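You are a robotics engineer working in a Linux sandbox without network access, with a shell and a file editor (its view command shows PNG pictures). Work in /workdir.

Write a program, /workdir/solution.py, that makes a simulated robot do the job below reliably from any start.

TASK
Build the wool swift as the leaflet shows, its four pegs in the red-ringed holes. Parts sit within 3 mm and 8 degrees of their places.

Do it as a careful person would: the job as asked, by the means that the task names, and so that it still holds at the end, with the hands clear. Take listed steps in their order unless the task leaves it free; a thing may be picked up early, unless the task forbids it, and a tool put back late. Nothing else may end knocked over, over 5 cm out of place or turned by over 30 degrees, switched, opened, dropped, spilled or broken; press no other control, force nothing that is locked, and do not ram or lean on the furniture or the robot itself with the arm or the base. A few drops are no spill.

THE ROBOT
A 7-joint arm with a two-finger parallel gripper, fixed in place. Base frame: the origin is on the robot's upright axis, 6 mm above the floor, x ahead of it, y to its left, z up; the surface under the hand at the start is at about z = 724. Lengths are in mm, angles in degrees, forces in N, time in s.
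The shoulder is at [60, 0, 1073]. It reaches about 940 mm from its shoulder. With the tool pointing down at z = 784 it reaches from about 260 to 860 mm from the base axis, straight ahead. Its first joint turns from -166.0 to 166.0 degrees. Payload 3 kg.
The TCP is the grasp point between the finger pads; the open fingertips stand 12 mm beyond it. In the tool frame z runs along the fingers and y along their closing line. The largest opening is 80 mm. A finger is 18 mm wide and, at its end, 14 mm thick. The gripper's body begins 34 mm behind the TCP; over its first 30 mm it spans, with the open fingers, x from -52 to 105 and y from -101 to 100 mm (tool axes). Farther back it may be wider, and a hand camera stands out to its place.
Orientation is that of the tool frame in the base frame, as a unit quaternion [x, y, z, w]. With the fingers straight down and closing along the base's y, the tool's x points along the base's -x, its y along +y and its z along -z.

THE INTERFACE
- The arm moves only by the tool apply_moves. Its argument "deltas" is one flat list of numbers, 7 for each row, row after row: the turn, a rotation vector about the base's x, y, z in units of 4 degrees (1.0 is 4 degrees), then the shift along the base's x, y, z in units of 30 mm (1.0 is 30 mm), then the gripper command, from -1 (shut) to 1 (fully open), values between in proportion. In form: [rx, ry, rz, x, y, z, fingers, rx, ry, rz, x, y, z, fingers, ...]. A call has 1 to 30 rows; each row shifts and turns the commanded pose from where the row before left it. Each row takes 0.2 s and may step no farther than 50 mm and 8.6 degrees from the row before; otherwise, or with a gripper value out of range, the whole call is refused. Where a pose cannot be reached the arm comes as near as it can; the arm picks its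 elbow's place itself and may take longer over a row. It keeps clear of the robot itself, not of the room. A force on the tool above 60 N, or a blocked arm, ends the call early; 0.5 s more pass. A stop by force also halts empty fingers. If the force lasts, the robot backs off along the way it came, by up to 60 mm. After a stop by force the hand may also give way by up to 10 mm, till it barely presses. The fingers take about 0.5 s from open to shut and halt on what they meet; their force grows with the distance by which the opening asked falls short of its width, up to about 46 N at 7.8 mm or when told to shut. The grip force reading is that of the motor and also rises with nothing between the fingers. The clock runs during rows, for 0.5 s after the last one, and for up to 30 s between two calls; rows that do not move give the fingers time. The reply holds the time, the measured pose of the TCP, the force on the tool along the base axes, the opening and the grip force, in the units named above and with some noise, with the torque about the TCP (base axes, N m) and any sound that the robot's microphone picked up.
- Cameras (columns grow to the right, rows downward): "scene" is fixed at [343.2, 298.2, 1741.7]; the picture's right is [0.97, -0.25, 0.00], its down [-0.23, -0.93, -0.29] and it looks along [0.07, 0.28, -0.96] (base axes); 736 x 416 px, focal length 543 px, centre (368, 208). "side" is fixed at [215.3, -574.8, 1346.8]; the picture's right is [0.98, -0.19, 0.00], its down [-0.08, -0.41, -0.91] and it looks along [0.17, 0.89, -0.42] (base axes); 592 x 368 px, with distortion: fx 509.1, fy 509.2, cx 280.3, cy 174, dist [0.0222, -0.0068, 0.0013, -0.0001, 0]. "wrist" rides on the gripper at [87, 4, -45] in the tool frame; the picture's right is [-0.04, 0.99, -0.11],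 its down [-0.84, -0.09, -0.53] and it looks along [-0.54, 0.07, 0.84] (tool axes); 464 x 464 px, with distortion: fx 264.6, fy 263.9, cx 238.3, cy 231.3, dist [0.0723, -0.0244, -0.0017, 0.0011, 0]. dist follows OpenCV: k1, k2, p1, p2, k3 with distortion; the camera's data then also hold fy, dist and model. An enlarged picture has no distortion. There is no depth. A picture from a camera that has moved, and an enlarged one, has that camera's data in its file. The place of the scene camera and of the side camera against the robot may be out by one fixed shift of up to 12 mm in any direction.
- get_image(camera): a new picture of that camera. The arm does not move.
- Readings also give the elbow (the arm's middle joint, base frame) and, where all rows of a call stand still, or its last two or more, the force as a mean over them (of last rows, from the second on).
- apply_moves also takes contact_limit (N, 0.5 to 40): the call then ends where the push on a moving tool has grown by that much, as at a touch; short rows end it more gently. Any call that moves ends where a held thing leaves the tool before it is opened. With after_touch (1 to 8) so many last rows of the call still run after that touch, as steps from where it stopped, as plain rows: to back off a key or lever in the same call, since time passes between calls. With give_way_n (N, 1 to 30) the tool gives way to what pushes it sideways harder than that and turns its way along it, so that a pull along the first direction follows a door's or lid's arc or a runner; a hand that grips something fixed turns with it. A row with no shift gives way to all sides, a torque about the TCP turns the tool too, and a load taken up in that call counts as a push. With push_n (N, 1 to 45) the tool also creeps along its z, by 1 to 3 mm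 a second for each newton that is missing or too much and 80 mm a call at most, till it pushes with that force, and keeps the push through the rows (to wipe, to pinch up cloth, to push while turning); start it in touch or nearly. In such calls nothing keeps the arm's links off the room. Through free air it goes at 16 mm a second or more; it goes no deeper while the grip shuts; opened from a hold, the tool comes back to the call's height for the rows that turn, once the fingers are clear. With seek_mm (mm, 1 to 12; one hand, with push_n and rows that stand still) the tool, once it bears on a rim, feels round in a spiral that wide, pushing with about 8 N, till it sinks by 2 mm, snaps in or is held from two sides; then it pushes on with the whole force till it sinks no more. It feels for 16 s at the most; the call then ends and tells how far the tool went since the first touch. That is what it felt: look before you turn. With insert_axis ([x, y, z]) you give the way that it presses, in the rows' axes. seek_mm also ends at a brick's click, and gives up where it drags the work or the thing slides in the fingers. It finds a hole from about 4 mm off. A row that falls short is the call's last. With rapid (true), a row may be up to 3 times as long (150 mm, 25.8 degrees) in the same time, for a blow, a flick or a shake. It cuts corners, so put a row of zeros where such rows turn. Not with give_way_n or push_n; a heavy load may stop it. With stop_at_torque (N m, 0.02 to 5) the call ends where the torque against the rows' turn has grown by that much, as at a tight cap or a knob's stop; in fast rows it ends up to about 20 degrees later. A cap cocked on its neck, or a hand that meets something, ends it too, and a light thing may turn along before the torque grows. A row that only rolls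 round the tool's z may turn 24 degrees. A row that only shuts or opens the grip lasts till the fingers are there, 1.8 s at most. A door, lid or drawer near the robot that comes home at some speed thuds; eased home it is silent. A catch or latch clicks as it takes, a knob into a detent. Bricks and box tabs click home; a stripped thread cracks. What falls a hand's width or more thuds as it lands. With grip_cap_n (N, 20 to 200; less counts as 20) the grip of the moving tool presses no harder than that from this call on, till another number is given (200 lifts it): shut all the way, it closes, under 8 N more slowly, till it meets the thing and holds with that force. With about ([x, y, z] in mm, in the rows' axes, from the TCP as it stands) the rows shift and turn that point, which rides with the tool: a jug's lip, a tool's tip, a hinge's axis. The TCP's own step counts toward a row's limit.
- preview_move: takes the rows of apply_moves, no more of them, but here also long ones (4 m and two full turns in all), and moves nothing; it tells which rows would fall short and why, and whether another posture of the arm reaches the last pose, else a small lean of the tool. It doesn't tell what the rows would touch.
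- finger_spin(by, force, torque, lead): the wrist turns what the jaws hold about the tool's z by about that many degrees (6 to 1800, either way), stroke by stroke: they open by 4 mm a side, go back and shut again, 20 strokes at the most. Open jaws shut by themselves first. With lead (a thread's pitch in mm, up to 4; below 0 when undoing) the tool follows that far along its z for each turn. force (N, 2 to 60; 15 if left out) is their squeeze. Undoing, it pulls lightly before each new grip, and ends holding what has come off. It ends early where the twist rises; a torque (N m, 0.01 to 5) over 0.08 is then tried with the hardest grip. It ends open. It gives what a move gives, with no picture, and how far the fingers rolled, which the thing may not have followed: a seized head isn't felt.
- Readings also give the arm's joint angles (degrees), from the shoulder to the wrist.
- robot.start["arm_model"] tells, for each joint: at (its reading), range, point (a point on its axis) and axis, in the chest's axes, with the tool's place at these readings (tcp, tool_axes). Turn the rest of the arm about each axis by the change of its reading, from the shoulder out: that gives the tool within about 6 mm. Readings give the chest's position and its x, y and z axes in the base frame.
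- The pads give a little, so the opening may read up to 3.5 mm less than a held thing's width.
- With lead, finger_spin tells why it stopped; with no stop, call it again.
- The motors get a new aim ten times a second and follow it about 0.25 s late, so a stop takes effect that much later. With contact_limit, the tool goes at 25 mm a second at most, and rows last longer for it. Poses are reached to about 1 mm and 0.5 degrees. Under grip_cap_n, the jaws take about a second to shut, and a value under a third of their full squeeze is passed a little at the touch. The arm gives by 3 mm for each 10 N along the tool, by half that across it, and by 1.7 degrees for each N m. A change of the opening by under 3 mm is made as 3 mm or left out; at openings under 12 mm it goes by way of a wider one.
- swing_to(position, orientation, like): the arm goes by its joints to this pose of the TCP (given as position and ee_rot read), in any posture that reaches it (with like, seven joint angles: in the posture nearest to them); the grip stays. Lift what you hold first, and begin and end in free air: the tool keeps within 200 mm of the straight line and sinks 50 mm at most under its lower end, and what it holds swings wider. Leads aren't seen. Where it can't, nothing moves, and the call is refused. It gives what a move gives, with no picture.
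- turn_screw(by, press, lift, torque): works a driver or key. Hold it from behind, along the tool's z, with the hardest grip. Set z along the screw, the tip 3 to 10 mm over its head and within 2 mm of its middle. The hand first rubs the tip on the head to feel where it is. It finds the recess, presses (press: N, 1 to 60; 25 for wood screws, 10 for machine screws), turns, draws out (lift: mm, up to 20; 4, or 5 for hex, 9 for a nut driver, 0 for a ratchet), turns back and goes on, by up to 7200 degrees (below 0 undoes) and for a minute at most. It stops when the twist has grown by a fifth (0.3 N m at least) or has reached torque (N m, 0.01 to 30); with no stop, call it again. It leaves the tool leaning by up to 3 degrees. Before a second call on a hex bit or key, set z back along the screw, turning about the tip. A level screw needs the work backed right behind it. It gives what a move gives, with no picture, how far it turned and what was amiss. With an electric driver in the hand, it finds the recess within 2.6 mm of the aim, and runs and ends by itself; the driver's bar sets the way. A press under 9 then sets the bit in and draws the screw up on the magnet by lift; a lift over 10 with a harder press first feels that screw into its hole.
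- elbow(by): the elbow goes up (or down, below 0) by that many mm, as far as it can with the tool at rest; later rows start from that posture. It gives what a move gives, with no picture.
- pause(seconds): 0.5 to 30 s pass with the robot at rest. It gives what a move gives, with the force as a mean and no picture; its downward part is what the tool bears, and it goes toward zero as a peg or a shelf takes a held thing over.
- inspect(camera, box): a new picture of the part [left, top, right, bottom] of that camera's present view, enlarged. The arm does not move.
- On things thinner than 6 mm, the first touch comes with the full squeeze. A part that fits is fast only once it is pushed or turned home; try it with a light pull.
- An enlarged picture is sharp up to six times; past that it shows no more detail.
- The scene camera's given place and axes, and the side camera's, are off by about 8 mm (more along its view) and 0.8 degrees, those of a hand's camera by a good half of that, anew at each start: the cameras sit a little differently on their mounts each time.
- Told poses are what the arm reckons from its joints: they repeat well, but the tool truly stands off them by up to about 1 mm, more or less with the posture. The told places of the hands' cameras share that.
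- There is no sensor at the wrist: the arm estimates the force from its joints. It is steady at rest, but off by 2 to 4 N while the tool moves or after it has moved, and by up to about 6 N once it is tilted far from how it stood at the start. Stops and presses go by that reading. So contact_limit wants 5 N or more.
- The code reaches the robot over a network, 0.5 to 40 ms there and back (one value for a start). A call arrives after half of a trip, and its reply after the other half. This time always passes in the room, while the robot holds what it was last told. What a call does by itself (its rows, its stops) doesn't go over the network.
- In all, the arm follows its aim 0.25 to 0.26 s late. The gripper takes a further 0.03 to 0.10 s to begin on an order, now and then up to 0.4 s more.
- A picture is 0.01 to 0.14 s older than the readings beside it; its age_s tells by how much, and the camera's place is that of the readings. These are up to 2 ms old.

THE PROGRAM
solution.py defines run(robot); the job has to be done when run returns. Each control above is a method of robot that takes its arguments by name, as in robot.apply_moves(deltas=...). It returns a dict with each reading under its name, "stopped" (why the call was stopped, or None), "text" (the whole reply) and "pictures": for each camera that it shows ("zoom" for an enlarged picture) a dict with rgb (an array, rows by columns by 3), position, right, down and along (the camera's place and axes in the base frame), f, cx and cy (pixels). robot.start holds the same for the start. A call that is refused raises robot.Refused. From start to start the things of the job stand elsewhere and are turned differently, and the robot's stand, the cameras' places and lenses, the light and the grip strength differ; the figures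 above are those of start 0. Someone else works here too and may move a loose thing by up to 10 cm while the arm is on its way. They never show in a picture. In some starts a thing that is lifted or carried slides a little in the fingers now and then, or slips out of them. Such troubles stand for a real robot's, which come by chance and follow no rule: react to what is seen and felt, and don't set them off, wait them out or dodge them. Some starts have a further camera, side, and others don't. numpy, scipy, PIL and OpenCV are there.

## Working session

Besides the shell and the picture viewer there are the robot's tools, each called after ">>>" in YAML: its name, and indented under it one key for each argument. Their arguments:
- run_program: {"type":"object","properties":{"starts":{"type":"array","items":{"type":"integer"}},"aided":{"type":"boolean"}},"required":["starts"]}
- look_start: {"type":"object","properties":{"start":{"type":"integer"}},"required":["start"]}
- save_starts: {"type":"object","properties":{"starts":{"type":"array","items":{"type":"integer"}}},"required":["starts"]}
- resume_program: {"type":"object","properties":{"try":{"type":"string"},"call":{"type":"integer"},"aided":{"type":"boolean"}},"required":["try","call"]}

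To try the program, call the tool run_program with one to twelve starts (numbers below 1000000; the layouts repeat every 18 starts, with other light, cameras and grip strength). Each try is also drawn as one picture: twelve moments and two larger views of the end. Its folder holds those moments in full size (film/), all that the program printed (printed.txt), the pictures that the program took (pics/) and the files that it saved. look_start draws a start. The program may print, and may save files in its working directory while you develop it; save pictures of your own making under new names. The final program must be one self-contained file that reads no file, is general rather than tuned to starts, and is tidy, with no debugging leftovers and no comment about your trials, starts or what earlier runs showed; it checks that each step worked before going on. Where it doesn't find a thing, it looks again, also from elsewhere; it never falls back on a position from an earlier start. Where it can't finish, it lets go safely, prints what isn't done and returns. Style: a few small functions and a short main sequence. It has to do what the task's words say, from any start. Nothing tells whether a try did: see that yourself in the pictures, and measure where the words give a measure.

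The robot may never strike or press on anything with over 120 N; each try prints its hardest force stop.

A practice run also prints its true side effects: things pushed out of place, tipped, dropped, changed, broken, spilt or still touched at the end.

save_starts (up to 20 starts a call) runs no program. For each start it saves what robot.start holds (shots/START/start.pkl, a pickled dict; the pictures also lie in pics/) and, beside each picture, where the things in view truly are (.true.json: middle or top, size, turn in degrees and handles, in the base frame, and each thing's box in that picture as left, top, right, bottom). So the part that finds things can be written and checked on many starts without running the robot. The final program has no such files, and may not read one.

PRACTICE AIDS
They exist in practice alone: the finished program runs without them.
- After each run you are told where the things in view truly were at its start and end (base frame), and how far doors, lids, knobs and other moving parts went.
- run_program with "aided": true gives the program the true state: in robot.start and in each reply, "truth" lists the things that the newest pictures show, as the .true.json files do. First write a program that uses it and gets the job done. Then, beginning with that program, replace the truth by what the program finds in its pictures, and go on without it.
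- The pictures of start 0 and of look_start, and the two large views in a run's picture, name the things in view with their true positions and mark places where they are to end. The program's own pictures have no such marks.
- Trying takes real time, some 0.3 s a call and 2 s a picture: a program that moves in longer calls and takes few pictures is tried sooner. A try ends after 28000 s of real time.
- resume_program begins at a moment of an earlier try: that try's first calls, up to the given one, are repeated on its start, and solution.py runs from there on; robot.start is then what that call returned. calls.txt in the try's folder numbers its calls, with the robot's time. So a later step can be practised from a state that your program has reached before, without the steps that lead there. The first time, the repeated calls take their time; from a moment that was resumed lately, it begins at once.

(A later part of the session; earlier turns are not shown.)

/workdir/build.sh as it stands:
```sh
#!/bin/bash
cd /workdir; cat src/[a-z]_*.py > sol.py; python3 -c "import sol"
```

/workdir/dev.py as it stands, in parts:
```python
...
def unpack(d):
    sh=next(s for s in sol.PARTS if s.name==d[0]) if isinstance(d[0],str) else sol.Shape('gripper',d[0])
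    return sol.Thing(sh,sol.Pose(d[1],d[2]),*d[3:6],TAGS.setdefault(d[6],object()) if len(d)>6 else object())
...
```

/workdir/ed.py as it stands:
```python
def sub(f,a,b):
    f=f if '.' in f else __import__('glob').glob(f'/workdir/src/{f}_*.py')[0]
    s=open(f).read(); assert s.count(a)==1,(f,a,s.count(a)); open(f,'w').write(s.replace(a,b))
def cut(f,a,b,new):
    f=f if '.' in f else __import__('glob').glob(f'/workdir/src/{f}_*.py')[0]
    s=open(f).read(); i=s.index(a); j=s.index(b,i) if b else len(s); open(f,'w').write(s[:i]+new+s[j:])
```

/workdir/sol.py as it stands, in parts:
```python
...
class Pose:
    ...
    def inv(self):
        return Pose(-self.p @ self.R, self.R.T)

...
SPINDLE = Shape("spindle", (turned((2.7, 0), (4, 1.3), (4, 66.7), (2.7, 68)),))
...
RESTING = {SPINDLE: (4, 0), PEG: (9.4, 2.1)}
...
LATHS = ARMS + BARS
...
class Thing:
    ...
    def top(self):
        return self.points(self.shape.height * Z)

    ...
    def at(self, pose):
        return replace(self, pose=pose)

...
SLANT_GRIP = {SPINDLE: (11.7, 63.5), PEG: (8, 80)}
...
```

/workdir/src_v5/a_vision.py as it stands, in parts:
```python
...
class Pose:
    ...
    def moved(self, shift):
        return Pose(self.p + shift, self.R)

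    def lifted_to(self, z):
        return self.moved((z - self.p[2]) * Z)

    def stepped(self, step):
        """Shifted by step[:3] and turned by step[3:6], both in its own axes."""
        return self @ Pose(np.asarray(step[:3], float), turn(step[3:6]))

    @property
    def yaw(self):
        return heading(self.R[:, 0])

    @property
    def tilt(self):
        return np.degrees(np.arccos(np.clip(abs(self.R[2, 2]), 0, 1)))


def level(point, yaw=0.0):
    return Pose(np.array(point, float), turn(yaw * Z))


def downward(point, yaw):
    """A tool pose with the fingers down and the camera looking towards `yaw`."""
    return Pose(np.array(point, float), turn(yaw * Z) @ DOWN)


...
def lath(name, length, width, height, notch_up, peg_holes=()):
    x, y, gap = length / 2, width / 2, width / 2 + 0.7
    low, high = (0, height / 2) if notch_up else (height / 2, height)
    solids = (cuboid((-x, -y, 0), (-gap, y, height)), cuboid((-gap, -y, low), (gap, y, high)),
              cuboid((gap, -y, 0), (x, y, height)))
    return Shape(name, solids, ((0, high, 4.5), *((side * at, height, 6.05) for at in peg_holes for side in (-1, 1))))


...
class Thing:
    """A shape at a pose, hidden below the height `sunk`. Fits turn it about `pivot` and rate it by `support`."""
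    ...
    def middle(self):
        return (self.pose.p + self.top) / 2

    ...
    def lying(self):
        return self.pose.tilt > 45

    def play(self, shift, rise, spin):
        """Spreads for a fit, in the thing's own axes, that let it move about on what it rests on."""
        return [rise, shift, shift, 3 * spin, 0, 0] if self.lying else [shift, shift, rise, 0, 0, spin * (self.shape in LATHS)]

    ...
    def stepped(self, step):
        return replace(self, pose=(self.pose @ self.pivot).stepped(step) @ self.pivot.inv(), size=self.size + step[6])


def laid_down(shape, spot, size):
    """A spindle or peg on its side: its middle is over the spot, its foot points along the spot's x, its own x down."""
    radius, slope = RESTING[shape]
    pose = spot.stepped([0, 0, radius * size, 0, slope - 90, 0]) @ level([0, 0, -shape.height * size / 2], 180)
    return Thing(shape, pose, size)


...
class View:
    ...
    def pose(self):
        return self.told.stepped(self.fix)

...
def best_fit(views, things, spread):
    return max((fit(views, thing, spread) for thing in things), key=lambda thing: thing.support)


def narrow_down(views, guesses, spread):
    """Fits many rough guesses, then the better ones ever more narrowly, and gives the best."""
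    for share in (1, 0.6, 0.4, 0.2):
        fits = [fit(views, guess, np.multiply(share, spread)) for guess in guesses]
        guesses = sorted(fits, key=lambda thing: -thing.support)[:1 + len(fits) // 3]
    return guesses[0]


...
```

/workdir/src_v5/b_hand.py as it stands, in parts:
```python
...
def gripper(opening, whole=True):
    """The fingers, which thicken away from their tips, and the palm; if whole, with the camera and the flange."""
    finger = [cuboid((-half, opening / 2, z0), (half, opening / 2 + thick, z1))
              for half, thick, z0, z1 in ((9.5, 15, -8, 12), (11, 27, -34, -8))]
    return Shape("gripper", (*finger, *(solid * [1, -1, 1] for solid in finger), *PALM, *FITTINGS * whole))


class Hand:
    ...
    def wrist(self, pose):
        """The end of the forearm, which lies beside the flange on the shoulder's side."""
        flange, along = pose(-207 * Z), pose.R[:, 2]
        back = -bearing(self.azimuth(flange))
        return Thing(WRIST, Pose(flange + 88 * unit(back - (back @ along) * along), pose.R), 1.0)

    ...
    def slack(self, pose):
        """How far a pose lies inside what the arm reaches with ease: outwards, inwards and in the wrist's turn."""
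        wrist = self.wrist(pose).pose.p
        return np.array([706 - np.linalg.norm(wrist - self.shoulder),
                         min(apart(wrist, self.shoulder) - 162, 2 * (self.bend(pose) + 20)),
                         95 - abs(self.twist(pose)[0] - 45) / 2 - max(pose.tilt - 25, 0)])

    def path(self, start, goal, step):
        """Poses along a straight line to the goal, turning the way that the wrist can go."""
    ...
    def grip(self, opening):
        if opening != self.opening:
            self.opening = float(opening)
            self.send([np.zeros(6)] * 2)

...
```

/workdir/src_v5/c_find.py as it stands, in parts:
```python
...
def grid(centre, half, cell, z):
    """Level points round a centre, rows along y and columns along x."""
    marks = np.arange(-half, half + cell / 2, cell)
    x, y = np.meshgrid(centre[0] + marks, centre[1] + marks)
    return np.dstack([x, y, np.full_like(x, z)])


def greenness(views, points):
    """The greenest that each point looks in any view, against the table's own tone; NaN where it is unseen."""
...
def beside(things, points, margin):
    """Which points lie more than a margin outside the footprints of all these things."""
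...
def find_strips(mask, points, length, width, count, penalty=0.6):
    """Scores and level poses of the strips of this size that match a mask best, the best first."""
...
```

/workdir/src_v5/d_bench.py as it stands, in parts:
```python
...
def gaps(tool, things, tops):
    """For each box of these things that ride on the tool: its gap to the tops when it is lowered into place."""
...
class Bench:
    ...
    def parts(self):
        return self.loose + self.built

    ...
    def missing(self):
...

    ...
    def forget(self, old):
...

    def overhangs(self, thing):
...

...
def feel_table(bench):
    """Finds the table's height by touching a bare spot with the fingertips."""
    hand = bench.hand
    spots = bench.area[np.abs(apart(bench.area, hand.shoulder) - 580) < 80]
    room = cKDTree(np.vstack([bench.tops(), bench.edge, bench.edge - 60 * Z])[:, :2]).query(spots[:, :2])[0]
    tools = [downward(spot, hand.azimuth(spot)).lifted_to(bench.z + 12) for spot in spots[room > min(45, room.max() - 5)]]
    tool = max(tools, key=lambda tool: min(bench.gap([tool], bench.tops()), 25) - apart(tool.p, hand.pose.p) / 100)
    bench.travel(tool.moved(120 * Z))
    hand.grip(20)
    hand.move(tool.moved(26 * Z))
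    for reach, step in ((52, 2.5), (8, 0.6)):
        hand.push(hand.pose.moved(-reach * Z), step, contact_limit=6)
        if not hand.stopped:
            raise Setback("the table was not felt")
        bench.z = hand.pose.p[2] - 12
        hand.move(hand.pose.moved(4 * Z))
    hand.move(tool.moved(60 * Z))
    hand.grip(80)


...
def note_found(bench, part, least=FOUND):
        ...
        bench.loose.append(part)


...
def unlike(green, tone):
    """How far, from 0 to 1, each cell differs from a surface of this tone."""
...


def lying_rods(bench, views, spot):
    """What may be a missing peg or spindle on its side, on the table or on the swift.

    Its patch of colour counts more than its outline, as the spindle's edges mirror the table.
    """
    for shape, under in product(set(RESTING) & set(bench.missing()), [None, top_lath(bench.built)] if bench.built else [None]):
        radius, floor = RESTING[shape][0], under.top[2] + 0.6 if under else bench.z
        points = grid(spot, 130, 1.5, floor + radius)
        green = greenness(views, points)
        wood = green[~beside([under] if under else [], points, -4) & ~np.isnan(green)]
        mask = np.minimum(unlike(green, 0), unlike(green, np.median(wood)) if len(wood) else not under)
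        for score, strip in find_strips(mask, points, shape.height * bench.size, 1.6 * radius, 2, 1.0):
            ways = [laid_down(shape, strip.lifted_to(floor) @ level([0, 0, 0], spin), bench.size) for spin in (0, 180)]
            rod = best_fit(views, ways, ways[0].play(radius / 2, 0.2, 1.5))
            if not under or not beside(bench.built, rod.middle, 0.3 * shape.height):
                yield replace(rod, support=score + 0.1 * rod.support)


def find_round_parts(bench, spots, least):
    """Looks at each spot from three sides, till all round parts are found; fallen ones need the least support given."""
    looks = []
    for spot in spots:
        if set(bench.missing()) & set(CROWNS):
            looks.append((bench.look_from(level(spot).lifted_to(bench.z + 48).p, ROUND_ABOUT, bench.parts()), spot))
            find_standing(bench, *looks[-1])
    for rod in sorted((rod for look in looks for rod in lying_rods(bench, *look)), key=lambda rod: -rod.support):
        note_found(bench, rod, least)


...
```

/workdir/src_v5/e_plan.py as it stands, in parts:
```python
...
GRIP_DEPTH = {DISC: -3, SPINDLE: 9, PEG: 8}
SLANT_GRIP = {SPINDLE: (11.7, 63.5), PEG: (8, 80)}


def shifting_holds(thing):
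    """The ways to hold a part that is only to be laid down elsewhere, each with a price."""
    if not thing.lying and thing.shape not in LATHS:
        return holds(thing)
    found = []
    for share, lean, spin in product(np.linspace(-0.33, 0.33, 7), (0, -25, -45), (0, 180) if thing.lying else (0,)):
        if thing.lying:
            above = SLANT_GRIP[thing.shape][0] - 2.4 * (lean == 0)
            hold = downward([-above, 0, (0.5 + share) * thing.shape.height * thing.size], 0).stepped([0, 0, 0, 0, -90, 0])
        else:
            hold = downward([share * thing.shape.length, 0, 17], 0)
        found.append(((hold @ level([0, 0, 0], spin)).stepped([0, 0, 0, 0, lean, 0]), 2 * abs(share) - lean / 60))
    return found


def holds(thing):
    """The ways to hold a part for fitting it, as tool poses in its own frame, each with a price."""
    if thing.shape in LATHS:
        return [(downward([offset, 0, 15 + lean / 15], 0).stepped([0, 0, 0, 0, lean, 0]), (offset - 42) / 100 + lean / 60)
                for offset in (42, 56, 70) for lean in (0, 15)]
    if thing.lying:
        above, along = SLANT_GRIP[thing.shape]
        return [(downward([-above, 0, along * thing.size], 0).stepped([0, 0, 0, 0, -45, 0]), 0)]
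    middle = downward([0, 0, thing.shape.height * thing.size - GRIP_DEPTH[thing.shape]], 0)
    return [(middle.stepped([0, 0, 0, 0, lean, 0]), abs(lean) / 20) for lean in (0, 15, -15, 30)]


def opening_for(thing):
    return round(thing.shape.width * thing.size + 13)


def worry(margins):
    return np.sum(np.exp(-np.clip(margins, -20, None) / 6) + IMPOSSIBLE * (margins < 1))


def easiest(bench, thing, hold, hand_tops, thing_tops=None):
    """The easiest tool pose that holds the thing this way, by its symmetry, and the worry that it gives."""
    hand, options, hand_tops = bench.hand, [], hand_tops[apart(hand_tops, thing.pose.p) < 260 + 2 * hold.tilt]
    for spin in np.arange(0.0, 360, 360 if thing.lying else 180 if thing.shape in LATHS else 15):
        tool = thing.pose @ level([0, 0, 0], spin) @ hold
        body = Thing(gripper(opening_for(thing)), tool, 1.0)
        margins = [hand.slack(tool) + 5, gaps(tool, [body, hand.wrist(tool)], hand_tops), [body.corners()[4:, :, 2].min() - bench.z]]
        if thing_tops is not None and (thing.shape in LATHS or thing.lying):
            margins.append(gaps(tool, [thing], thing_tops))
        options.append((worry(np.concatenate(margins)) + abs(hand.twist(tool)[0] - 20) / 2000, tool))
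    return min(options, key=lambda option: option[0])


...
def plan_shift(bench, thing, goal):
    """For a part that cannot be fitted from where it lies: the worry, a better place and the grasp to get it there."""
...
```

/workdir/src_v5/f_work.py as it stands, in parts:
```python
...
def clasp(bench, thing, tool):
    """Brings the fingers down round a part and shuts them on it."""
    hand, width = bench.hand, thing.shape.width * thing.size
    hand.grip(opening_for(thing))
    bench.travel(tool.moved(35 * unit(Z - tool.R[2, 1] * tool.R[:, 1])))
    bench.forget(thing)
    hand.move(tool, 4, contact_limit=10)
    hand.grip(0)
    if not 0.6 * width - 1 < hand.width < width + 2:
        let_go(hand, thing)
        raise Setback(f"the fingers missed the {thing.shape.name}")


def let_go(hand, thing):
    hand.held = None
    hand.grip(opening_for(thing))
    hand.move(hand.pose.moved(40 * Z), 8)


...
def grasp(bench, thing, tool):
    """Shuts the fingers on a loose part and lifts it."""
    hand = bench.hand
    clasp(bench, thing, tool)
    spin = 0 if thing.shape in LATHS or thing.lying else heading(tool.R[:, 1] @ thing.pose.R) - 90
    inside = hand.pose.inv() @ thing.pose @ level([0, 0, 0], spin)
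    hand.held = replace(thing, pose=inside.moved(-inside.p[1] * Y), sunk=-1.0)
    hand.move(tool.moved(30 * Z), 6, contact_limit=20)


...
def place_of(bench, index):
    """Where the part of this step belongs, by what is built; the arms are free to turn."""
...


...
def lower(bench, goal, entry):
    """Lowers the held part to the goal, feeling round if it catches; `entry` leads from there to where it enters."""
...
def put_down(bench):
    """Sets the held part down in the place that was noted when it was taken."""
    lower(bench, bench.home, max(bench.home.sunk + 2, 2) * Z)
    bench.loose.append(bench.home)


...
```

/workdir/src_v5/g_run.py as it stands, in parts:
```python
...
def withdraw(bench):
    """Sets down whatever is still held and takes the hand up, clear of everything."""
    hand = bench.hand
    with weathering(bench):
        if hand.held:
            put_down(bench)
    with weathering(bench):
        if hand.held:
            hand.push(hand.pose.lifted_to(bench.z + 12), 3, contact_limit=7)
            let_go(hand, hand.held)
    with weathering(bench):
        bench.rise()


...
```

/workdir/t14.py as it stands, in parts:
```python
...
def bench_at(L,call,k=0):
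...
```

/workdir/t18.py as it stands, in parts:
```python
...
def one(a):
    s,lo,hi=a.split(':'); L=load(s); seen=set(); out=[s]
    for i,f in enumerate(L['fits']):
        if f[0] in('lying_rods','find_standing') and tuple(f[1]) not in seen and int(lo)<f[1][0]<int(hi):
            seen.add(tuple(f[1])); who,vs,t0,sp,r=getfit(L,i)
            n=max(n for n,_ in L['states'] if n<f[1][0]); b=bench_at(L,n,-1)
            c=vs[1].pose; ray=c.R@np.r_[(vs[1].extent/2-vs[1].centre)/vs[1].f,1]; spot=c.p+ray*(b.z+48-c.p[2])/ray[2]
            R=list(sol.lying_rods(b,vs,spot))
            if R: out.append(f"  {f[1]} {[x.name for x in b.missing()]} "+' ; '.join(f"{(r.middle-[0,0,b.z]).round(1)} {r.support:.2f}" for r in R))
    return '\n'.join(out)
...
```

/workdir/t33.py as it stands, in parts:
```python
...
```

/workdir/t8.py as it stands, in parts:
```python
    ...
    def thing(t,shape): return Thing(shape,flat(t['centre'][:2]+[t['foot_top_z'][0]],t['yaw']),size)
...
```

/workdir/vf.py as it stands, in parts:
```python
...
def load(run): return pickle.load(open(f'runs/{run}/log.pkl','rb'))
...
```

View /tmp/s.png

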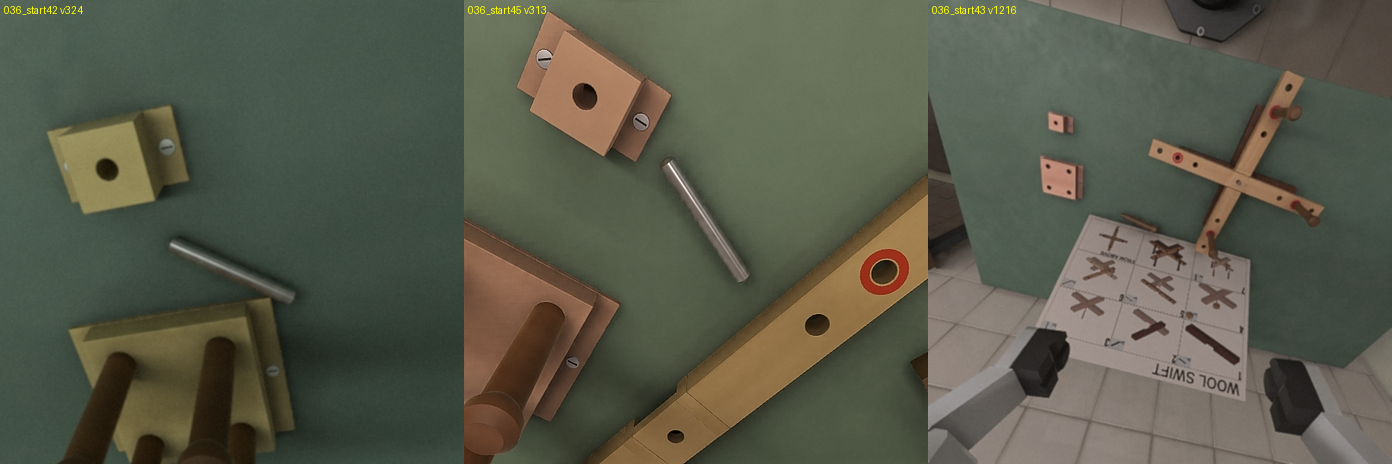

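```bash
cd /workdir && cat > /tmp/e1.py <<'E'
from ed import *
cut('e','def shifting_holds','def holds','''def shifting_holds(thing):
    """The ways to hold a part that is only to be laid down elsewhere, each with a price; a rod may be taken askew."""
    shares, leans = np.linspace(-0.33, 0.33, 5), (0, -25, -45)
    if thing.shape in LATHS:
        return [(downward([share * thing.shape.length, 0, 17], 0).pitched(lean), 2 * abs(share) - lean / 60)
                for share, lean in product(np.linspace(-0.33, 0.33, 7), leans)]
    if not thing.lying:
        return holds(thing)
    found, endwise = [], [(0, 90)] * (thing.shape is SPINDLE)
    for (share, askew), lean, spin in product([*product(shares, (0, -35, 35)), *endwise], leans, (0, 180)):
        above = SLANT_GRIP[thing.shape][0] - 2.4 * (lean == 0)
        hold = downward([-above, 0, (0.5 + share) * thing.shape.height * thing.size], 0).pitched(-90)
        found.append((hold.spun(spin + askew).pitched(lean), 2 * abs(share) - lean / 60 + 3 * bool(askew)))
    return sorted(found, key=lambda option: option[1])


''')
cut('e','def opening_for','def worry','''def span(thing, tool):
    """How wide a part is between the fingers."""
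    shape, askew = thing.shape, abs(tool.R[:, 1] @ thing.pose.R[:, 2])
    return thing.size * min((shape.width + 19 * askew) / np.sqrt(1.001 - askew ** 2), max(shape.width, shape.height))


def opening_for(thing, tool):
    return min(round(span(thing, tool) + 13), 80)


''')
sub('e','gripper(opening_for(thing))','gripper(opening_for(thing, tool))')
sub('a','''    @property
    def yaw(self):''','''    def spun(self, angle):
        return self.stepped([0, 0, 0, 0, 0, angle])

    def pitched(self, angle):
        return self.stepped([0, 0, 0, 0, angle, 0])

    @property
    def yaw(self):''')
sub('f','''    hand, width = bench.hand, thing.shape.width * thing.size
    hand.grip(opening_for(thing))
''','''    hand = bench.hand
    hand.grip(opening_for(thing, tool))
''')
sub('f','if not 0.6 * width - 1 < hand.width < width + 2:','if not 0.6 * thing.shape.width - 1 < hand.width < span(thing, tool) + 2:')
sub('f','''    hand.held = None
    hand.grip(opening_for(thing))''','''    hand.held = None
    hand.grip(opening_for(thing, hand.pose))''')
sub('f','''    inside = hand.pose.inv() @ thing.pose @ level([0, 0, 0], spin)
    hand.held = replace(thing, pose=inside.moved(-inside.p[1] * Y), sunk=-1.0)''','''    inside = replace(thing, pose=hand.pose.inv() @ thing.pose.spun(spin), sunk=-1.0)
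    hand.held = inside.at(inside.pose.moved(-inside.middle[1] * Y))''')
sub('g','let_go(hand, hand.held)','let_go(hand, hand.held.at(hand.pose @ hand.held.pose))')
E
python3 -c "import sys; sys.path.insert(0,'.'); exec(open('/tmp/e1.py').read())" && ./build.sh
cat > t34.py <<'E'
from t14 import *
import time
for a in sys.argv[1:]:
    s,name=a.split(':'); L=load(s)
    f=[f for f in L['fits'] if f[0]=='sight' and f[5][0].startswith(name)][-1]; t=unpack(f[5])
    n=min(n for n,_ in L['states'] if n>=f[1][0]); b=bench_at(L,n,0); b.forget(t); b.loose.append(t)
    goal=sol.place_of(b,len(b.built)); t0=time.time()
    tops=b.tops([o for o in b.parts() if o is not t])
    R=sorted([(sol.easiest(b,t,h,tops)[0]+p,h) for h,p in sol.shifting_holds(t)],key=lambda x:x[0])
    for c,h in R[:5]:
        tool=t.pose@h; print(s,round(c,1),h.p.round(),'askew',round(np.degrees(np.arcsin(abs(h.R[2,1])))),'tilt',round(tool.tilt),b.hand.slack(tool).round(),sol.gaps(tool,[sol.Thing(sol.gripper(sol.opening_for(t,tool)),tool,1.),b.hand.wrist(tool)],tops).round())
    c,bed,tool=sol.plan_shift(b,t,goal); print('  plan',c,bed.middle,time.time()-t0)
E
python3 t34.py 036_start42:spindle 036_start45:spindle 036_start43:peg
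```

```text
036_start42 107.6 [-12.   0.  56.] askew 35 tilt 25 [243.  29.  91.] [20. 13.  6. 13.  3.  8. 14.  4. 30. 40.]
036_start42 220.8 [-9.  0. 56.] askew 35 tilt 0 [195.  90.  91.] [ 22.  21.  10.   9. -14. -10.  40.  18.   9.  40.]
036_start42 232.0 [-9.  0. 45.] askew 0 tilt 0 [192.  91.  18.] [  2.  -5.  17.  16. -25.  30.   9.  18.   9.  40.]
036_start42 232.2 [-9.  0. 45.] askew 0 tilt 0 [192.  91.  82.] [ 17.  16.   2.  -5. -25.   4.  40.  18.   9.  40.]
036_start42 233.0 [-9.  0. 56.] askew 0 tilt 0 [195.  90.  18.] [  2.  -5.   8.   4. -34.  30.   7.  18.   9.  40.]
  plan 209.51130027332755 [440.   260.1  741.15] 2.8659605979919434
036_start45 3.5 [-9.  0. 33.] askew 35 tilt 0 [258.  75.  45.] [22. 19. 25. 23. 10. 31. 40. 25. 10. 40.]
036_start45 3.6 [-9.  0. 33.] askew 35 tilt 0 [258.  75.  55.] [25. 23. 22. 19. 10. 40. 32. 18. 10. 40.]
036_start45 3.8 [-9.  0. 44.] askew 35 tilt 0 [258.  75.  44.] [16. 13. 33. 32. 19. 24. 40. 25. 10. 40.]
036_start45 3.9 [-9.  0. 44.] askew 35 tilt 0 [258.  75.  56.] [33. 32. 16. 13. 19. 40. 34. 18. 10. 40.]
036_start45 4.6 [-9.  0. 22.] askew 35 tilt 0 [258.  75.  46.] [26. 17. 16. 14.  1. 34. 40. 27. 10. 40.]
  plan 4.033706454906437 [620.1  420.1  738.71] 1.6164984703063965
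036_start43 329.6 [-8.  0. 17.] askew 35 tilt 23 [110.  87.  40.] [ -5.  -6.  28.  32. -18.  26.  37.  25.  17.  40.]
036_start43 333.4 [-8.  0. 34.] askew 35 tilt 23 [106.  89.  40.] [ -7.  -6.  27.  28. -19.  27.  36.  23.  18.  40.]
036_start43 333.9 [-6.  0. 17.] askew 0 tilt 2 [ 83. 119.  77.] [ 31.  31.  -4.  -6. -27.  19.  31.  14.   4.  40.]
036_start43 334.1 [-6.  0. 17.] askew 0 tilt 2 [ 83. 119.  23.] [ -4.  -6.  31.  31. -27.  25.  25.   9.   4.  40.]
036_start43 335.0 [-6.  0. 34.] askew 0 tilt 2 [ 81. 120.  78.] [ 29.  28.  -7.  -5. -29.  19.  31.  21.   2.  40.]
  plan 334.15870909888025 [ 60.  719.9 741.7] 2.3958053588867188
```

```bash
cd /workdir && python3 - <<'E'
from ed import *
cut('e','def shifting_holds','def holds','''def shifting_holds(thing):
    """The ways to hold a part that is only to be laid down elsewhere, each with a price; a rod may be taken askew."""
    if thing.shape in LATHS:
        plumb = [(downward([share * thing.shape.length, 0, 17], 0), 2 * abs(share)) for share in SHARES]
    elif thing.lying:
        places = [*product(SHARES, (0, -35, 35)), *[(0, 90)] * (thing.shape is SPINDLE)]
        plumb = [(downward([2 - SLANT_GRIP[thing.shape][0], 0, (0.5 + share) * thing.shape.height * thing.size], 0)
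                  .pitched(-90).spun(spin + askew), 2 * abs(share) + 3 * bool(askew))
                 for share, askew in places for spin in (0, 180)]
    else:
        return holds(thing)
    return sorted(((hold.backed(2 * bool(lean)).pitched(lean), price + abs(lean) / 60)
                   for hold, price in plumb for lean in (0, -20, 25, 45)), key=lambda option: option[1])


''')
sub('e','''PEG: (8, 80)}
''','''PEG: (8, 80)}
SHARES = np.linspace(-0.36, 0.36, 5)
''')
sub('a','''    def spun(self''','''    def backed(self, way):
        return self.moved(-way * self.R[:, 2])

    def spun(self''')
E
./build.sh; python3 t34.py 036_start42:spindle 036_start45:spindle 036_start43:peg
```

```text
036_start42 106.9 [-12.   0.  58.] askew 35 tilt 20 [237.  41.  91.] [18. 14.  8. 14.  1.  3. 20.  3. 25. 40.]
036_start42 212.8 [-12.   0.  34.] askew 90 tilt 20 [237.  34.  62.] [  8.  11.   2.  -4.   3. -10.  31.  29.  26.  40.]
036_start42 218.1 [-10.   0.  58.] askew 35 tilt 0 [196.  90.  91.] [ 21.  19.  12.  10. -13. -10.  40.  19.   9.  40.]
036_start42 231.9 [-10.   0.  46.] askew 0 tilt 0 [192.  91.  18.] [  2.  -4.  16.  15. -26.  30.   8.  19.   9.  40.]
036_start42 232.2 [-10.   0.  46.] askew 0 tilt 0 [192.  91.  82.] [ 16.  15.   2.  -4. -26.   4.  40.  19.   9.  40.]
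  plan 107.76443581941855 [440.   260.1  741.15] 3.5178704261779785
036_start45 2.2 [-12.   0.  57.] askew 0 tilt 25 [244.  87.  74.] [13.  9. 18. 15.  4. 21. 40. 40. 23. 40.]
036_start45 3.5 [-10.   0.  33.] askew 35 tilt 0 [258.  75.  45.] [22. 19. 25. 23. 10. 31. 40. 25. 10. 40.]
036_start45 3.6 [-10.   0.  33.] askew 35 tilt 0 [258.  75.  55.] [25. 23. 22. 19. 10. 40. 32. 19. 10. 40.]
036_start45 3.7 [-12.   0.  33.] askew 35 tilt 25 [289.  34.  55.] [21. 28. 22. 18. 14. 21. 40. 25. 40. 40.]
036_start45 3.9 [-10.   0.  45.] askew 35 tilt 0 [258.  75.  44.] [16. 12. 32. 32. 20. 24. 40. 25. 10. 40.]
  plan 2.723442733515816 [540.1  420.1  738.71] 1.4014289379119873
036_start43 316.2 [-8.  0. 51.] askew 35 tilt 27 [123.  64.   4.] [ -7.  -3.  20.  27. -12.  35.  27.   5.  22.  40.]
036_start43 317.4 [-8.  0. 33.] askew 35 tilt 22 [118.  76.  95.] [ 20.  27.  -5.  -3. -13.  20.  40.  25.  18.  40.]
036_start43 317.6 [-8.  0. 33.] askew 35 tilt 27 [125.  65.   3.] [ -5.  -3.  20.  28. -13.  36.  28.   6.  24.  40.]
036_start43 317.7 [-8.  0. 14.] askew 35 tilt 27 [126.  66.   4.] [ -7.  -4.  22.  26. -12.  35.  30.   8.  25.  40.]
036_start43 318.6 [-8.  0. 51.] askew 35 tilt 22 [116.  75.  94.] [ 21.  25.  -6.  -4. -14.  22.  40.  36.  17.  40.]
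  plan 316.404961183141 [ 60.  719.9 741.7] 2.927358388900757
```

```bash
cd /workdir && sed -i 's/for c,h in R\[:5\]:/for c,h in R[:int(os.environ.get("N",5))]:/; s/print(s,round(c,1),h.p.round(),/print(s,round(c,1),h.p.round(),"camz",tool.R[2,0].round(2),/' t34.py && N=22 python3 t34.py 036_start42:spindle
```

```text
036_start42 106.9 [-12.   0.  58.] camz -0.34 askew 35 tilt 20 [237.  41.  91.] [18. 14.  8. 14.  1.  3. 20.  3. 25. 40.]
036_start42 212.8 [-12.   0.  34.] camz -0.34 askew 90 tilt 20 [237.  34.  62.] [  8.  11.   2.  -4.   3. -10.  31.  29.  26.  40.]
036_start42 218.1 [-10.   0.  58.] camz 0.0 askew 35 tilt 0 [196.  90.  91.] [ 21.  19.  12.  10. -13. -10.  40.  19.   9.  40.]
036_start42 231.9 [-10.   0.  46.] camz -0.0 askew 0 tilt 0 [192.  91.  18.] [  2.  -4.  16.  15. -26.  30.   8.  19.   9.  40.]
036_start42 232.2 [-10.   0.  46.] camz 0.0 askew 0 tilt 0 [192.  91.  82.] [ 16.  15.   2.  -4. -26.   4.  40.  19.   9.  40.]
036_start42 232.5 [-10.   0.  58.] camz -0.0 askew 0 tilt 0 [196.  90.  18.] [  3.  -3.   8.   2. -34.  30.   7.  19.   9.  40.]
036_start42 232.9 [-12.   0.  46.] camz 0.42 askew 0 tilt 25 [208.  71.  18.] [  2.  -3.  14.   8. -44.  12.   7.   3.   9.  40.]
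036_start42 235.3 [-12.   0.  58.] camz 0.42 askew 35 tilt 25 [244.  29.   9.] [  8.  14.  18.  12.   4.  12.  -3. -21.  31.  40.]
036_start42 312.1 [-12.   0.  21.] camz 0.71 askew 35 tilt 45 [183.  82.  46.] [21. 20. -6. -5.  8. 40.  4. -4. 40. 40.]
036_start42 313.3 [-12.   0.  34.] camz 0.71 askew 35 tilt 45 [190.  78.  45.] [14. 10. -7. -7. -2. 39.  9.  3. 40. 40.]
036_start42 314.1 [-12.   0.  46.] camz -0.34 askew 35 tilt 20 [234.  41.  90.] [12. 18.  2.  4. -9. -7. 17.  1. 22. 40.]
036_start42 315.3 [-12.   0.   9.] camz 0.71 askew 35 tilt 45 [177.  86.  46.] [ 18.  18.  -7.   0.  17.  40.  10. -11.  40.  40.]
036_start42 317.1 [-10.   0.  34.] camz 0.0 askew 90 tilt 0 [188.  92.  62.] [ 11.  10.   4.  -4. -11. -10.  40.  29.   9.  40.]
036_start42 318.6 [-12.   0.  46.] camz 0.71 askew 35 tilt 45 [196.  74.  45.] [  7.   2.  -3. -10. -11.  31.  16.  10.  34.  40.]
036_start42 319.0 [-12.   0.  34.] camz 0.42 askew 90 tilt 25 [244.  19.  38.] [  2.  -4.   8.  11.   5.  23. -12.  -9.  32.  40.]
036_start42 320.3 [-12.   0.  46.] camz 0.42 askew 35 tilt 25 [241.  29.  10.] [  1.   5.  12.  19.  -6.  12.  -9. -12.  26.  40.]
036_start42 329.8 [-12.   0.  34.] camz 0.42 askew 35 tilt 25 [198.  79.  65.] [ 14.   5.  -7.  -6. -18.  32.   9.   5.  21.  40.]
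036_start42 330.9 [-10.   0.  58.] camz -0.0 askew 35 tilt 0 [196.  90.   9.] [ 12.  10.  21.  19. -13.  38. -15. -11.   9.  40.]
036_start42 333.2 [-10.   0.  58.] camz 0.0 askew 0 tilt 0 [196.  90.  82.] [  8.   2.   3.  -3. -34.  -1.  40.  19.   9.  40.]
036_start42 334.1 [-12.   0.  34.] camz 0.42 askew 0 tilt 25 [205.  70.  17.] [ -2.  -6.  15.  15. -46.  12.   7.  12.   4.  40.]
036_start42 334.3 [-12.   0.   9.] camz 0.42 askew 0 tilt 25 [139. 131.  84.] [ 15.  15.  -4.  -5. -35.  26.   9.  10.   9.  40.]
036_start42 334.4 [-10.   0.  34.] camz 0.0 askew 0 tilt 0 [188.  92.  83.] [ 15.  15.  -2.  -9. -34.  13.  33.  19.   9.  40.]
  plan 107.76443581941855 [440.   260.1  741.15] 3.5430164337158203
```

```bash
cd /workdir && python3 - <<'E'
from ed import *
sub('e','product(SHARES, (0, -35, 35))','product(SHARES, (0, -22, 22, -42, 42))')
E
./build.sh; N=3 python3 t34.py 036_start42:spindle 036_start45:spindle; grep -n 'DROP\|Setback\|== call' runs/036_start50/log.txt | head; grep -n 'DROP\|Setback\|== call' runs/036_start40/log.txt | head -20; cat runs/036_start40/printed.txt | tail -5; ls runs/036_start40
```

```text
036_start42 5.7 [-12.   0.  58.] camz -0.34 askew 42 tilt 20 [241.  37.  87.] [20. 16. 13. 13.  7.  4. 21. 12. 28. 40.]
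036_start42 209.1 [-12.   0.  46.] camz -0.34 askew 42 tilt 20 [238.  37.  87.] [11. 17.  4.  9. -2. -5. 20.  4. 25. 40.]
036_start42 212.2 [-10.   0.  58.] camz 0.0 askew 42 tilt 0 [196.  90.  87.] [ 23.  21.  16.  15.  -6. -10.  40.  19.   9.  40.]
  plan 6.486650586274936 [440.   260.1  741.15] 5.6011316776275635
036_start45 2.2 [-12.   0.  57.] camz 0.42 askew 0 tilt 25 [244.  87.  74.] [13.  9. 18. 15.  4. 21. 40. 40. 23. 40.]
036_start45 3.5 [-10.   0.  33.] camz -0.0 askew 42 tilt 0 [258.  75.  49.] [22. 15. 19. 18. 18. 23. 40. 25. 10. 40.]
036_start45 3.6 [-10.   0.  33.] camz 0.0 askew 42 tilt 0 [258.  75.  51.] [19. 18. 22. 15. 18. 40. 31. 12. 10. 40.]
  plan 2.723442733515816 [540.1  420.1  738.71] 1.6065475940704346
1:== call 0: step 0 base bar
156:== call 103: step 1 cross bar
167:DROP cross bar [160.7, 680.5, 795.2]
169:Setback: the cross bar slipped out of the fingers
170:== call 114: step 1 cross bar
246:== call 176: step 2 spindle
260:DROP spindle [441.9, 315.7, 842.0]
262:Setback: the spindle slipped out of the fingers
263:== call 187: step 2 spindle
400:Setback: not found: spindle
1:== call 0: step 0 base bar
86:== call 73: step 1 cross bar
112:== call 98: step 2 spindle
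120:DROP spindle [592.4, 242.0, 815.3]
122:Setback: the spindle slipped out of the fingers
123:== call 106: step 2 spindle
155:Setback: the spindle slipped out of the fingers
156:== call 139: step 2 spindle
200:== call 181: step 2 spindle
231:== call 206: step 3 spacer disc
245:DROP spacer disc [374.2, 546.9, 836.4]
247:Setback: the spacer disc slipped out of the fingers
248:== call 217: step 3 spacer disc
411:Setback: not found: spacer disc
412:== call 313: step 3 spacer disc
573:Setback: not found: spacer disc
574:== call 407: step 3 spacer disc
735:Setback: not found: spacer disc
736:== call 501: step 3 spacer disc
916:Setback: not found: spacer disc
built 3 misfit 1.1 off [] | 106:spindle slipped | 139:spindle slipped | 217:spacer disc slipped | 313:not found: spacer disc | 407:not found: spacer disc | 501:not found: spacer disc | 609:not found: spacer disc | 704:not found: spacer disc | 798:not found: spacer disc
calls.txt
film
film.png
log.pkl
log.txt
pics
plan.png
printed.txt
solution.py
```

```bash
cd /workdir && python3 - <<'E'
from ed import *
sub('f','''    """Sets the held part down in the place that was noted when it was taken."""
    lower(bench, bench.home, max(bench.home.sunk + 2, 2) * Z)
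    bench.loose.append(bench.home)''','''    """Sets the held part down in the place that was noted for it; a rod may roll, so it is looked for anew."""
    lower(bench, bench.home, max(bench.home.sunk + 2, 2) * Z)
    if not bench.home.lying:
        bench.loose.append(bench.home)''')
cut('d','def lying_rods','def find_round_parts','''def lying_rods(bench, views, spot):
    """What may be a missing peg or spindle on its side, on the table or on a lath.

    Its patch of colour counts more than its outline, as the spindle's edges mirror the table.
    """
    laths = [part for part in bench.parts() if part.shape in LATHS and not beside([part], spot, 100)]
    for shape, under in product(set(RESTING) & set(bench.missing()), [None, *laths]):
        radius, floor = RESTING[shape][0], under.top[2] + 0.6 if under else bench.z
        points = grid(spot, 130, 1.5, floor + radius)
        green = greenness(views, points)
        wood = green[~beside([under] if under else [], points, -4) & ~np.isnan(green)]
        mask = np.minimum(unlike(green, 0), unlike(green, np.median(wood)) if len(wood) else not under)
        for score, strip in find_strips(mask, points, shape.height * bench.size, 1.6 * radius, 2, 1.0):
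            ways = [laid_down(shape, strip.lifted_to(floor).spun(spin), bench.size) for spin in (0, 180)]
            rod = best_fit(views, ways, ways[0].play(radius / 2, 0.2, 1.5))
            if not (beside([under], rod.middle, 0.3 * shape.height) if under else bench.overhangs(rod)):
                yield replace(rod, support=score + 0.1 * rod.support)


''')
E
./build.sh; python3 t18.py 036_start50:187:290 036_start40:106:200 036_start42:130:200 036_start45:120:170 036_start46:0:400 036_start48:0:700 036_start51:0:400 036_start43:0:900; python3 t33.py 2 036_start50:442,315 036_start40:374,547
```

```text
036_start50
  [201, 203, 205] ['spindle'] [661.6 335.7   4. ] 0.50
  [231, 233, 235] ['spindle'] [437.2 315.4  22.7] 0.90
  [237, 239, 241] ['spindle'] [437.  315.6  22.7] 0.91
  [255, 257, 259] ['spindle'] [431.6 322.6  22.7] 0.57
  [261, 263, 265] ['spindle'] [422.1 329.8  22.6] 0.56
  [267, 269, 271] ['spindle'] [447.9 313.7  22.7] 0.72
  [273, 275, 277] ['spindle'] [442.7 309.3  22.7] 0.80
036_start40
  [164, 166, 168] ['spindle'] [475.8 413.5   4. ] 0.94 ; [364.9 459.2  24.3] 0.70
036_start42
  [156, 158, 160] ['spindle'] [609.5 226.1   3.9] 0.91
  [162, 164, 166] ['spindle'] [608.3 227.8   3.9] 0.94
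  [168, 170, 172] ['spindle'] [608.  226.4   4. ] 0.91
  [188, 190, 192] ['spindle'] [609.5 225.9   3.9] 0.92
  [194, 196, 198] ['spindle'] [608.8 227.9   3.9] 0.94
036_start45
  [151, 153, 155] ['spindle'] [ 507.3 -264.9    3.9] 1.02
  [157, 159, 161] ['spindle'] [ 507.1 -264.4    3.9] 1.00
036_start46
  [63, 65, 67] ['base bar', 'cross bar', 'spindle', 'spacer disc', 'lower arm', 'upper arm', 'peg', 'peg', 'peg', 'peg'] [590.8 338.7   9.2] 0.49
  [69, 71, 73] ['base bar', 'cross bar', 'spindle', 'spacer disc', 'lower arm', 'upper arm', 'peg', 'peg', 'peg', 'peg'] [590.6 338.6   9. ] 0.57
  [160, 162, 164] ['spindle'] [361.4 591.7   4.1] 0.89
036_start48
  [55, 57, 59] ['base bar', 'cross bar', 'spindle', 'spacer disc', 'lower arm', 'upper arm', 'peg', 'peg', 'peg', 'peg'] [656.  319.5   9. ] 0.50 ; [708.8 366.6   9. ] 0.50 ; [644.5 472.3   3.9] 0.53
  [61, 63, 65] ['base bar', 'cross bar', 'spindle', 'spacer disc', 'lower arm', 'upper arm', 'peg', 'peg', 'peg', 'peg'] [655.2 319.    9. ] 0.53
  [181, 183, 185] ['spindle'] [526.  371.    3.7] 0.48
  [193, 195, 197] ['spindle'] [515.6 392.2   3.7] 1.01
  [388, 390, 392] ['peg'] [724.5 254.5   8.8] 0.61 ; [706.3 367.6   8.7] 0.51
  [394, 396, 398] ['peg'] [654.9 315.9   8.8] 0.52
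  [400, 402, 404] ['peg'] [722.3 258.4   8.6] 0.61 ; [706.3 367.4   8.7] 0.51
  [406, 408, 410] ['peg'] [722.5 257.9   8.6] 0.60 ; [706.5 367.4   8.7] 0.51
  [430, 432, 434] ['peg'] [655.7 315.7   8.7] 0.51
  [442, 444, 446] ['peg'] [716.1 266.6   8.6] 0.54
  [448, 450, 452] ['peg'] [716.6 267.    8.4] 0.62 ; [706.4 367.5   8.7] 0.51
  [454, 456, 458] ['peg'] [654.9 315.8   8.8] 0.53
  [507, 509, 511] ['peg'] [724.6 254.3   8.8] 0.62
  [513, 515, 517] ['peg'] [654.8 316.    8.8] 0.52
  [531, 533, 535] ['peg'] [554.8 717.1   8.7] 0.52
  [567, 569, 571] ['peg'] [724.8 254.3   8.8] 0.63
  [573, 575, 577] ['peg'] [656.3 314.7   8.6] 0.52
  [639, 641, 643] ['peg'] [657.  317.5   8.7] 0.49 ; [705.9 367.3   8.7] 0.49
  [645, 647, 649] ['peg'] [655.6 315.2   8.7] 0.52
036_start51
  [58, 60, 62] ['base bar', 'cross bar', 'spindle', 'spacer disc', 'lower arm', 'upper arm', 'peg', 'peg', 'peg', 'peg'] [624.2 351.8   9.1] 0.54
  [64, 66, 68] ['base bar', 'cross bar', 'spindle', 'spacer disc', 'lower arm', 'upper arm', 'peg', 'peg', 'peg', 'peg'] [576.5 293.9   9. ] 0.56
  [304, 306, 308] ['peg'] [514.9 384.5   9.5] 0.50
  [310, 312, 314] ['peg'] [478.3 406.8   9.1] 1.05
  [316, 318, 320] ['peg'] [577.8 294.    9.1] 0.50
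  [322, 324, 326] ['peg'] [478.3 406.8   9. ] 1.05
036_start43
  [59, 61, 63] ['base bar', 'cross bar', 'spindle', 'spacer disc', 'lower arm', 'upper arm', 'peg', 'peg', 'peg', 'peg'] [651.6 234.5   9. ] 0.50 ; [590.2 184.1   3.9] 0.52 ; [703.1 291.9   3.9] 0.48
  [65, 67, 69] ['base bar', 'cross bar', 'spindle', 'spacer disc', 'lower arm', 'upper arm', 'peg', 'peg', 'peg', 'peg'] [654.2 230.7   9.1] 0.58 ; [646.  288.8   3.9] 0.54
  [71, 73, 75] ['base bar', 'cross bar', 'spindle', 'spacer disc', 'lower arm', 'upper arm', 'peg', 'peg', 'peg', 'peg'] [533.6 -58.9   9.1] 0.57
  [190, 192, 194] ['spindle'] [532.8 284.    3.7] 0.73 ; [643.8 285.9   3.7] 0.54
  [196, 198, 200] ['spindle'] [523.7 297.5   3.8] 1.00 ; [636.3 247.6   3.7] 0.66
  [233, 235, 237] ['spindle'] [531.9 283.4   3.7] 0.73
  [239, 241, 243] ['spindle'] [523.2 297.9   3.7] 1.01 ; [636.3 247.4   3.7] 0.65
  [300, 302, 304] ['spindle', 'spacer disc', 'lower arm', 'upper arm', 'peg', 'peg', 'peg', 'peg'] [652.  233.    8.7] 0.49
  [306, 308, 310] ['spindle', 'spacer disc', 'lower arm', 'upper arm', 'peg', 'peg', 'peg', 'peg'] [651.4 230.1   8.8] 0.61
  [318, 320, 322] ['spindle', 'spacer disc', 'lower arm', 'upper arm', 'peg', 'peg', 'peg', 'peg'] [ 20.  741.5   3.7] 1.03
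  [373, 375, 377] ['spindle'] [459.3 204.    3.8] 1.02
  [612, 614, 616] ['peg'] [659.7 293.3   8.4] 0.54 ; [652.2 232.9   8.7] 0.51
  [618, 620, 622] ['peg'] [651.3 230.3   8.8] 0.62
  [624, 626, 628] ['peg'] [602.  452.3   8.8] 0.97
  [683, 685, 687] ['peg'] [653.2 232.    8.8] 0.48 ; [706.7 277.3   8.7] 0.48
  [689, 691, 693] ['peg'] [651.4 230.1   8.8] 0.57
  [695, 697, 699] ['peg'] [561.7 371.9   8.8] 1.06
  [785, 787, 789] ['peg'] [652.3 232.    8.7] 0.49 ; [707.5 276.1   8.8] 0.49
  [791, 793, 795] ['peg'] [650.1 232.    8.7] 0.53
  [845, 847, 849] ['peg'] [652.3 231.5   8.8] 0.49 ; [707.  276.    8.7] 0.48
  [851, 853, 855] ['peg'] [650.1 232.    8.7] 0.53
  [871, 873, 875] ['peg'] [652.4 232.7   8.8] 0.48
  [877, 879, 881] ['peg'] [650.1 231.8   8.7] 0.52
```

View /tmp/s.png

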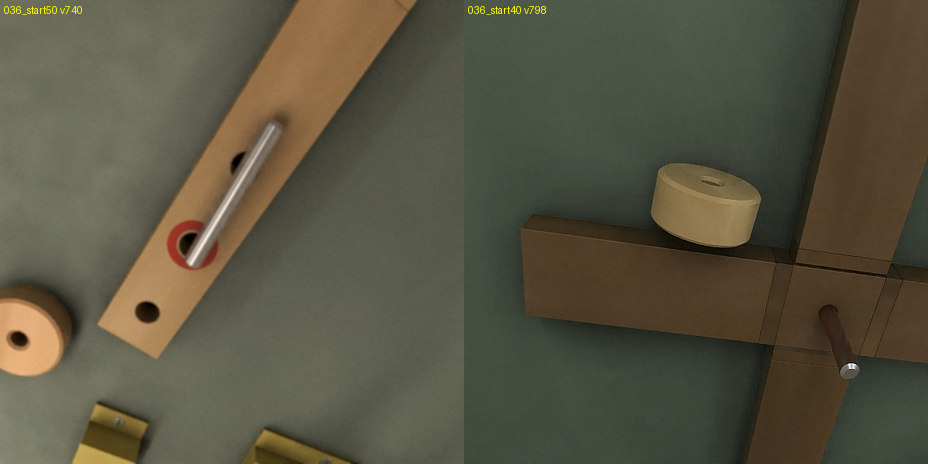

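```bash
cd /workdir && python3 - <<'E'
from ed import *
sub('d','def find_round_parts','''def tipped_discs(bench, views, spot):
    """What may be the missing disc, leaning on something or standing on its rim."""
    points = grid(spot, 130, 2, bench.z + 20)
    mask = unlike(greenness(views, points), 0) * beside(bench.parts(), points, 3)
    for _, strip in find_strips(mask, points, 40, 20, 3) if DISC in bench.missing() else []:
        poses = [strip.spun(spin).pitched(tilt).backed(10) for spin in range(0, 360, 45) for tilt in (25, 55, 85)]
        yield narrow_down(views, [Thing(DISC, pose, bench.size) for pose in poses], [4, 4, 4, 10, 10, 0])


def find_round_parts''')
sub('d','''    for rod in sorted((rod for look in looks for rod in lying_rods(bench, *look)), key=lambda rod: -rod.support):
        note_found(bench, rod, least)''','''    fallen = [part for look in looks for find in (lying_rods, tipped_discs) for part in find(bench, *look)]
    for part in sorted(fallen, key=lambda part: -part.support):
        note_found(bench, part, least)''')
sub('a','return self.pose.tilt > 45','return self.shape in RESTING and self.pose.tilt > 45')
E
./build.sh; sed 's/sol.lying_rods(/sol.tipped_discs(/; s/{r.support:.2f}/tilt {r.pose.tilt:.0f} {sol.heading(r.pose.R[:,2]):.0f} {r.support:.2f}/' t18.py > t35.py; time python3 t35.py 036_start40:217:313 036_start41:250:330 036_start43:430:520 036_start44:0:400; grep -n 'disc slipped' runs/036*/log.txt
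```

```text
036_start40
  [231, 233, 235] ['spacer disc'] [698.1 358.8  21.5] tilt 44 44 0.25 ; [700.  296.   15.7] tilt 64 -46 0.30 ; [641.8 316.7  22.5] tilt 86 -136 0.44
  [237, 239, 241] ['spacer disc'] [595.5 243.2  17.7] tilt 24 -147 0.47 ; [638.7 320.7  14.9] tilt 44 44 0.38 ; [673.9 277.2  20.9] tilt 71 46 0.42
  [243, 245, 247] ['spacer disc'] [383.7 518.9  22.7] tilt 90 -77 0.42
  [249, 251, 253] ['spacer disc'] [381.8 527.3  23. ] tilt 39 108 0.34 ; [381.8 525.8  22.8] tilt 56 116 0.38
  [255, 257, 259] ['spacer disc'] [383.8 518.9  22.3] tilt 90 -76 0.41
  [267, 269, 271] ['spacer disc'] [571.3 772.8  21. ] tilt 33 18 0.56
  [279, 281, 283] ['spacer disc'] [376.2 520.3  23. ] tilt 81 97 0.53 ; [232.1 672.9  18.6] tilt 52 135 0.29
  [285, 287, 289] ['spacer disc'] [383.8 519.   22. ] tilt 90 -77 0.62 ; [399.8 534.1  20. ] tilt 51 5 0.32 ; [207.9 476.7  25. ] tilt 80 -89 0.29
  [291, 293, 295] ['spacer disc'] [383.9 518.9  21.9] tilt 90 -77 0.85 ; [383.9 518.9  21.9] tilt 90 -77 0.85 ; [428.5 553.2  19.4] tilt 88 -94 0.30
  [297, 299, 301] ['spacer disc'] [698.3 358.5  17.8] tilt 66 49 0.29 ; [694.6 280.3  15.4] tilt 88 134 0.56 ; [642.  316.3  24.3] tilt 86 -136 0.43
  [303, 305, 307] ['spacer disc'] [591.6 242.9  16.8] tilt 12 -48 0.45 ; [638.6 321.4  16.6] tilt 82 -132 0.41 ; [679.9 283.4  22.7] tilt 88 132 0.48
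  [309, 311, 313] ['spacer disc'] [383.8 519.1  22. ] tilt 90 -77 0.41
036_start41
  [300, 302, 304] ['spacer disc'] [ 734.2 -426.4    9.5] tilt 0 -125 0.98 ; [ 690.1 -313.9   15.8] tilt 63 88 0.30 ; [ 665.8 -382.7   19.1] tilt 63 84 0.33
  [320, 322, 324] ['spacer disc'] [ 734.2 -426.4    9.2] tilt 0 -135 0.98 ; [ 682.1 -313.4   14.4] tilt 63 90 0.30 ; [ 720.6 -353.1   23.3] tilt 70 -0 0.30
036_start43
  [431, 433, 435] ['spacer disc'] [656.1 280.2  22.3] tilt 68 125 0.34 ; [691.4 378.8  18.3] tilt 77 -146 0.49 ; [686.7 210.7  16.3] tilt 81 127 0.47
  [437, 439, 441] ['spacer disc'] [583.2 178.4  16.7] tilt 13 -95 0.48 ; [661.7 216.1  24. ] tilt 78 41 0.46 ; [560.  127.1   9.7] tilt 1 138 0.91
036_start44
  [59, 61, 63] ['base bar', 'cross bar', 'spindle', 'spacer disc', 'lower arm', 'upper arm', 'peg', 'peg', 'peg', 'peg'] [512.9 432.1  16.6] tilt 78 35 0.16 ; [668.6 288.3  14.1] tilt 34 97 0.31 ; [622.3 336.3  23.2] tilt 59 -122 0.24
  [65, 67, 69] ['base bar', 'cross bar', 'spindle', 'spacer disc', 'lower arm', 'upper arm', 'peg', 'peg', 'peg', 'peg'] [521.5 300.7  14.7] tilt 82 137 0.33 ; [607.2 344.6  24.6] tilt 27 -171 0.30 ; [560.  369.3  24.6] tilt 63 48 0.41
  [71, 73, 75] ['base bar', 'cross bar', 'spindle', 'spacer disc', 'lower arm', 'upper arm', 'peg', 'peg', 'peg', 'peg'] [297.3 229.4  22.4] tilt 80 -40 0.44 ; [362.3 308.7  16.7] tilt 2 88 0.89 ; [362.4 308.7  16.7] tilt 2 104 0.87
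  [170, 172, 174] ['spacer disc'] [628.1 408.4  21.7] tilt 70 52 0.24 ; [635.8 364.4  16.9] tilt 61 -41 0.25 ; [571.4 377.1  20.4] tilt 28 110 0.18
  [176, 178, 180] ['spacer disc'] [410.5 361.9  22.8] tilt 90 139 0.67 ; [524.5 292.5  17.2] tilt 5 -46 0.46 ; [397.1 375.9  16.6] tilt 74 -52 0.76
  [182, 184, 186] ['spacer disc'] [401.5 370.5  10.4] tilt 0 -167 0.94 ; [506.1 313.2  21.6] tilt 49 156 0.29 ; [532.5 276.4  20.6] tilt 87 48 0.69
runs/036_start40/log.txt:247:Setback: the spacer disc slipped out of the fingers
runs/036_start41/log.txt:326:Setback: the spacer disc slipped out of the fingers
runs/036_start43/log.txt:508:Setback: the spacer disc slipped out of the fingers
runs/036_start49/log.txt:227:Setback: the spacer disc slipped out of the fingers
real	2m10.019s
user	4m15.539s
sys	0m0.776s
```

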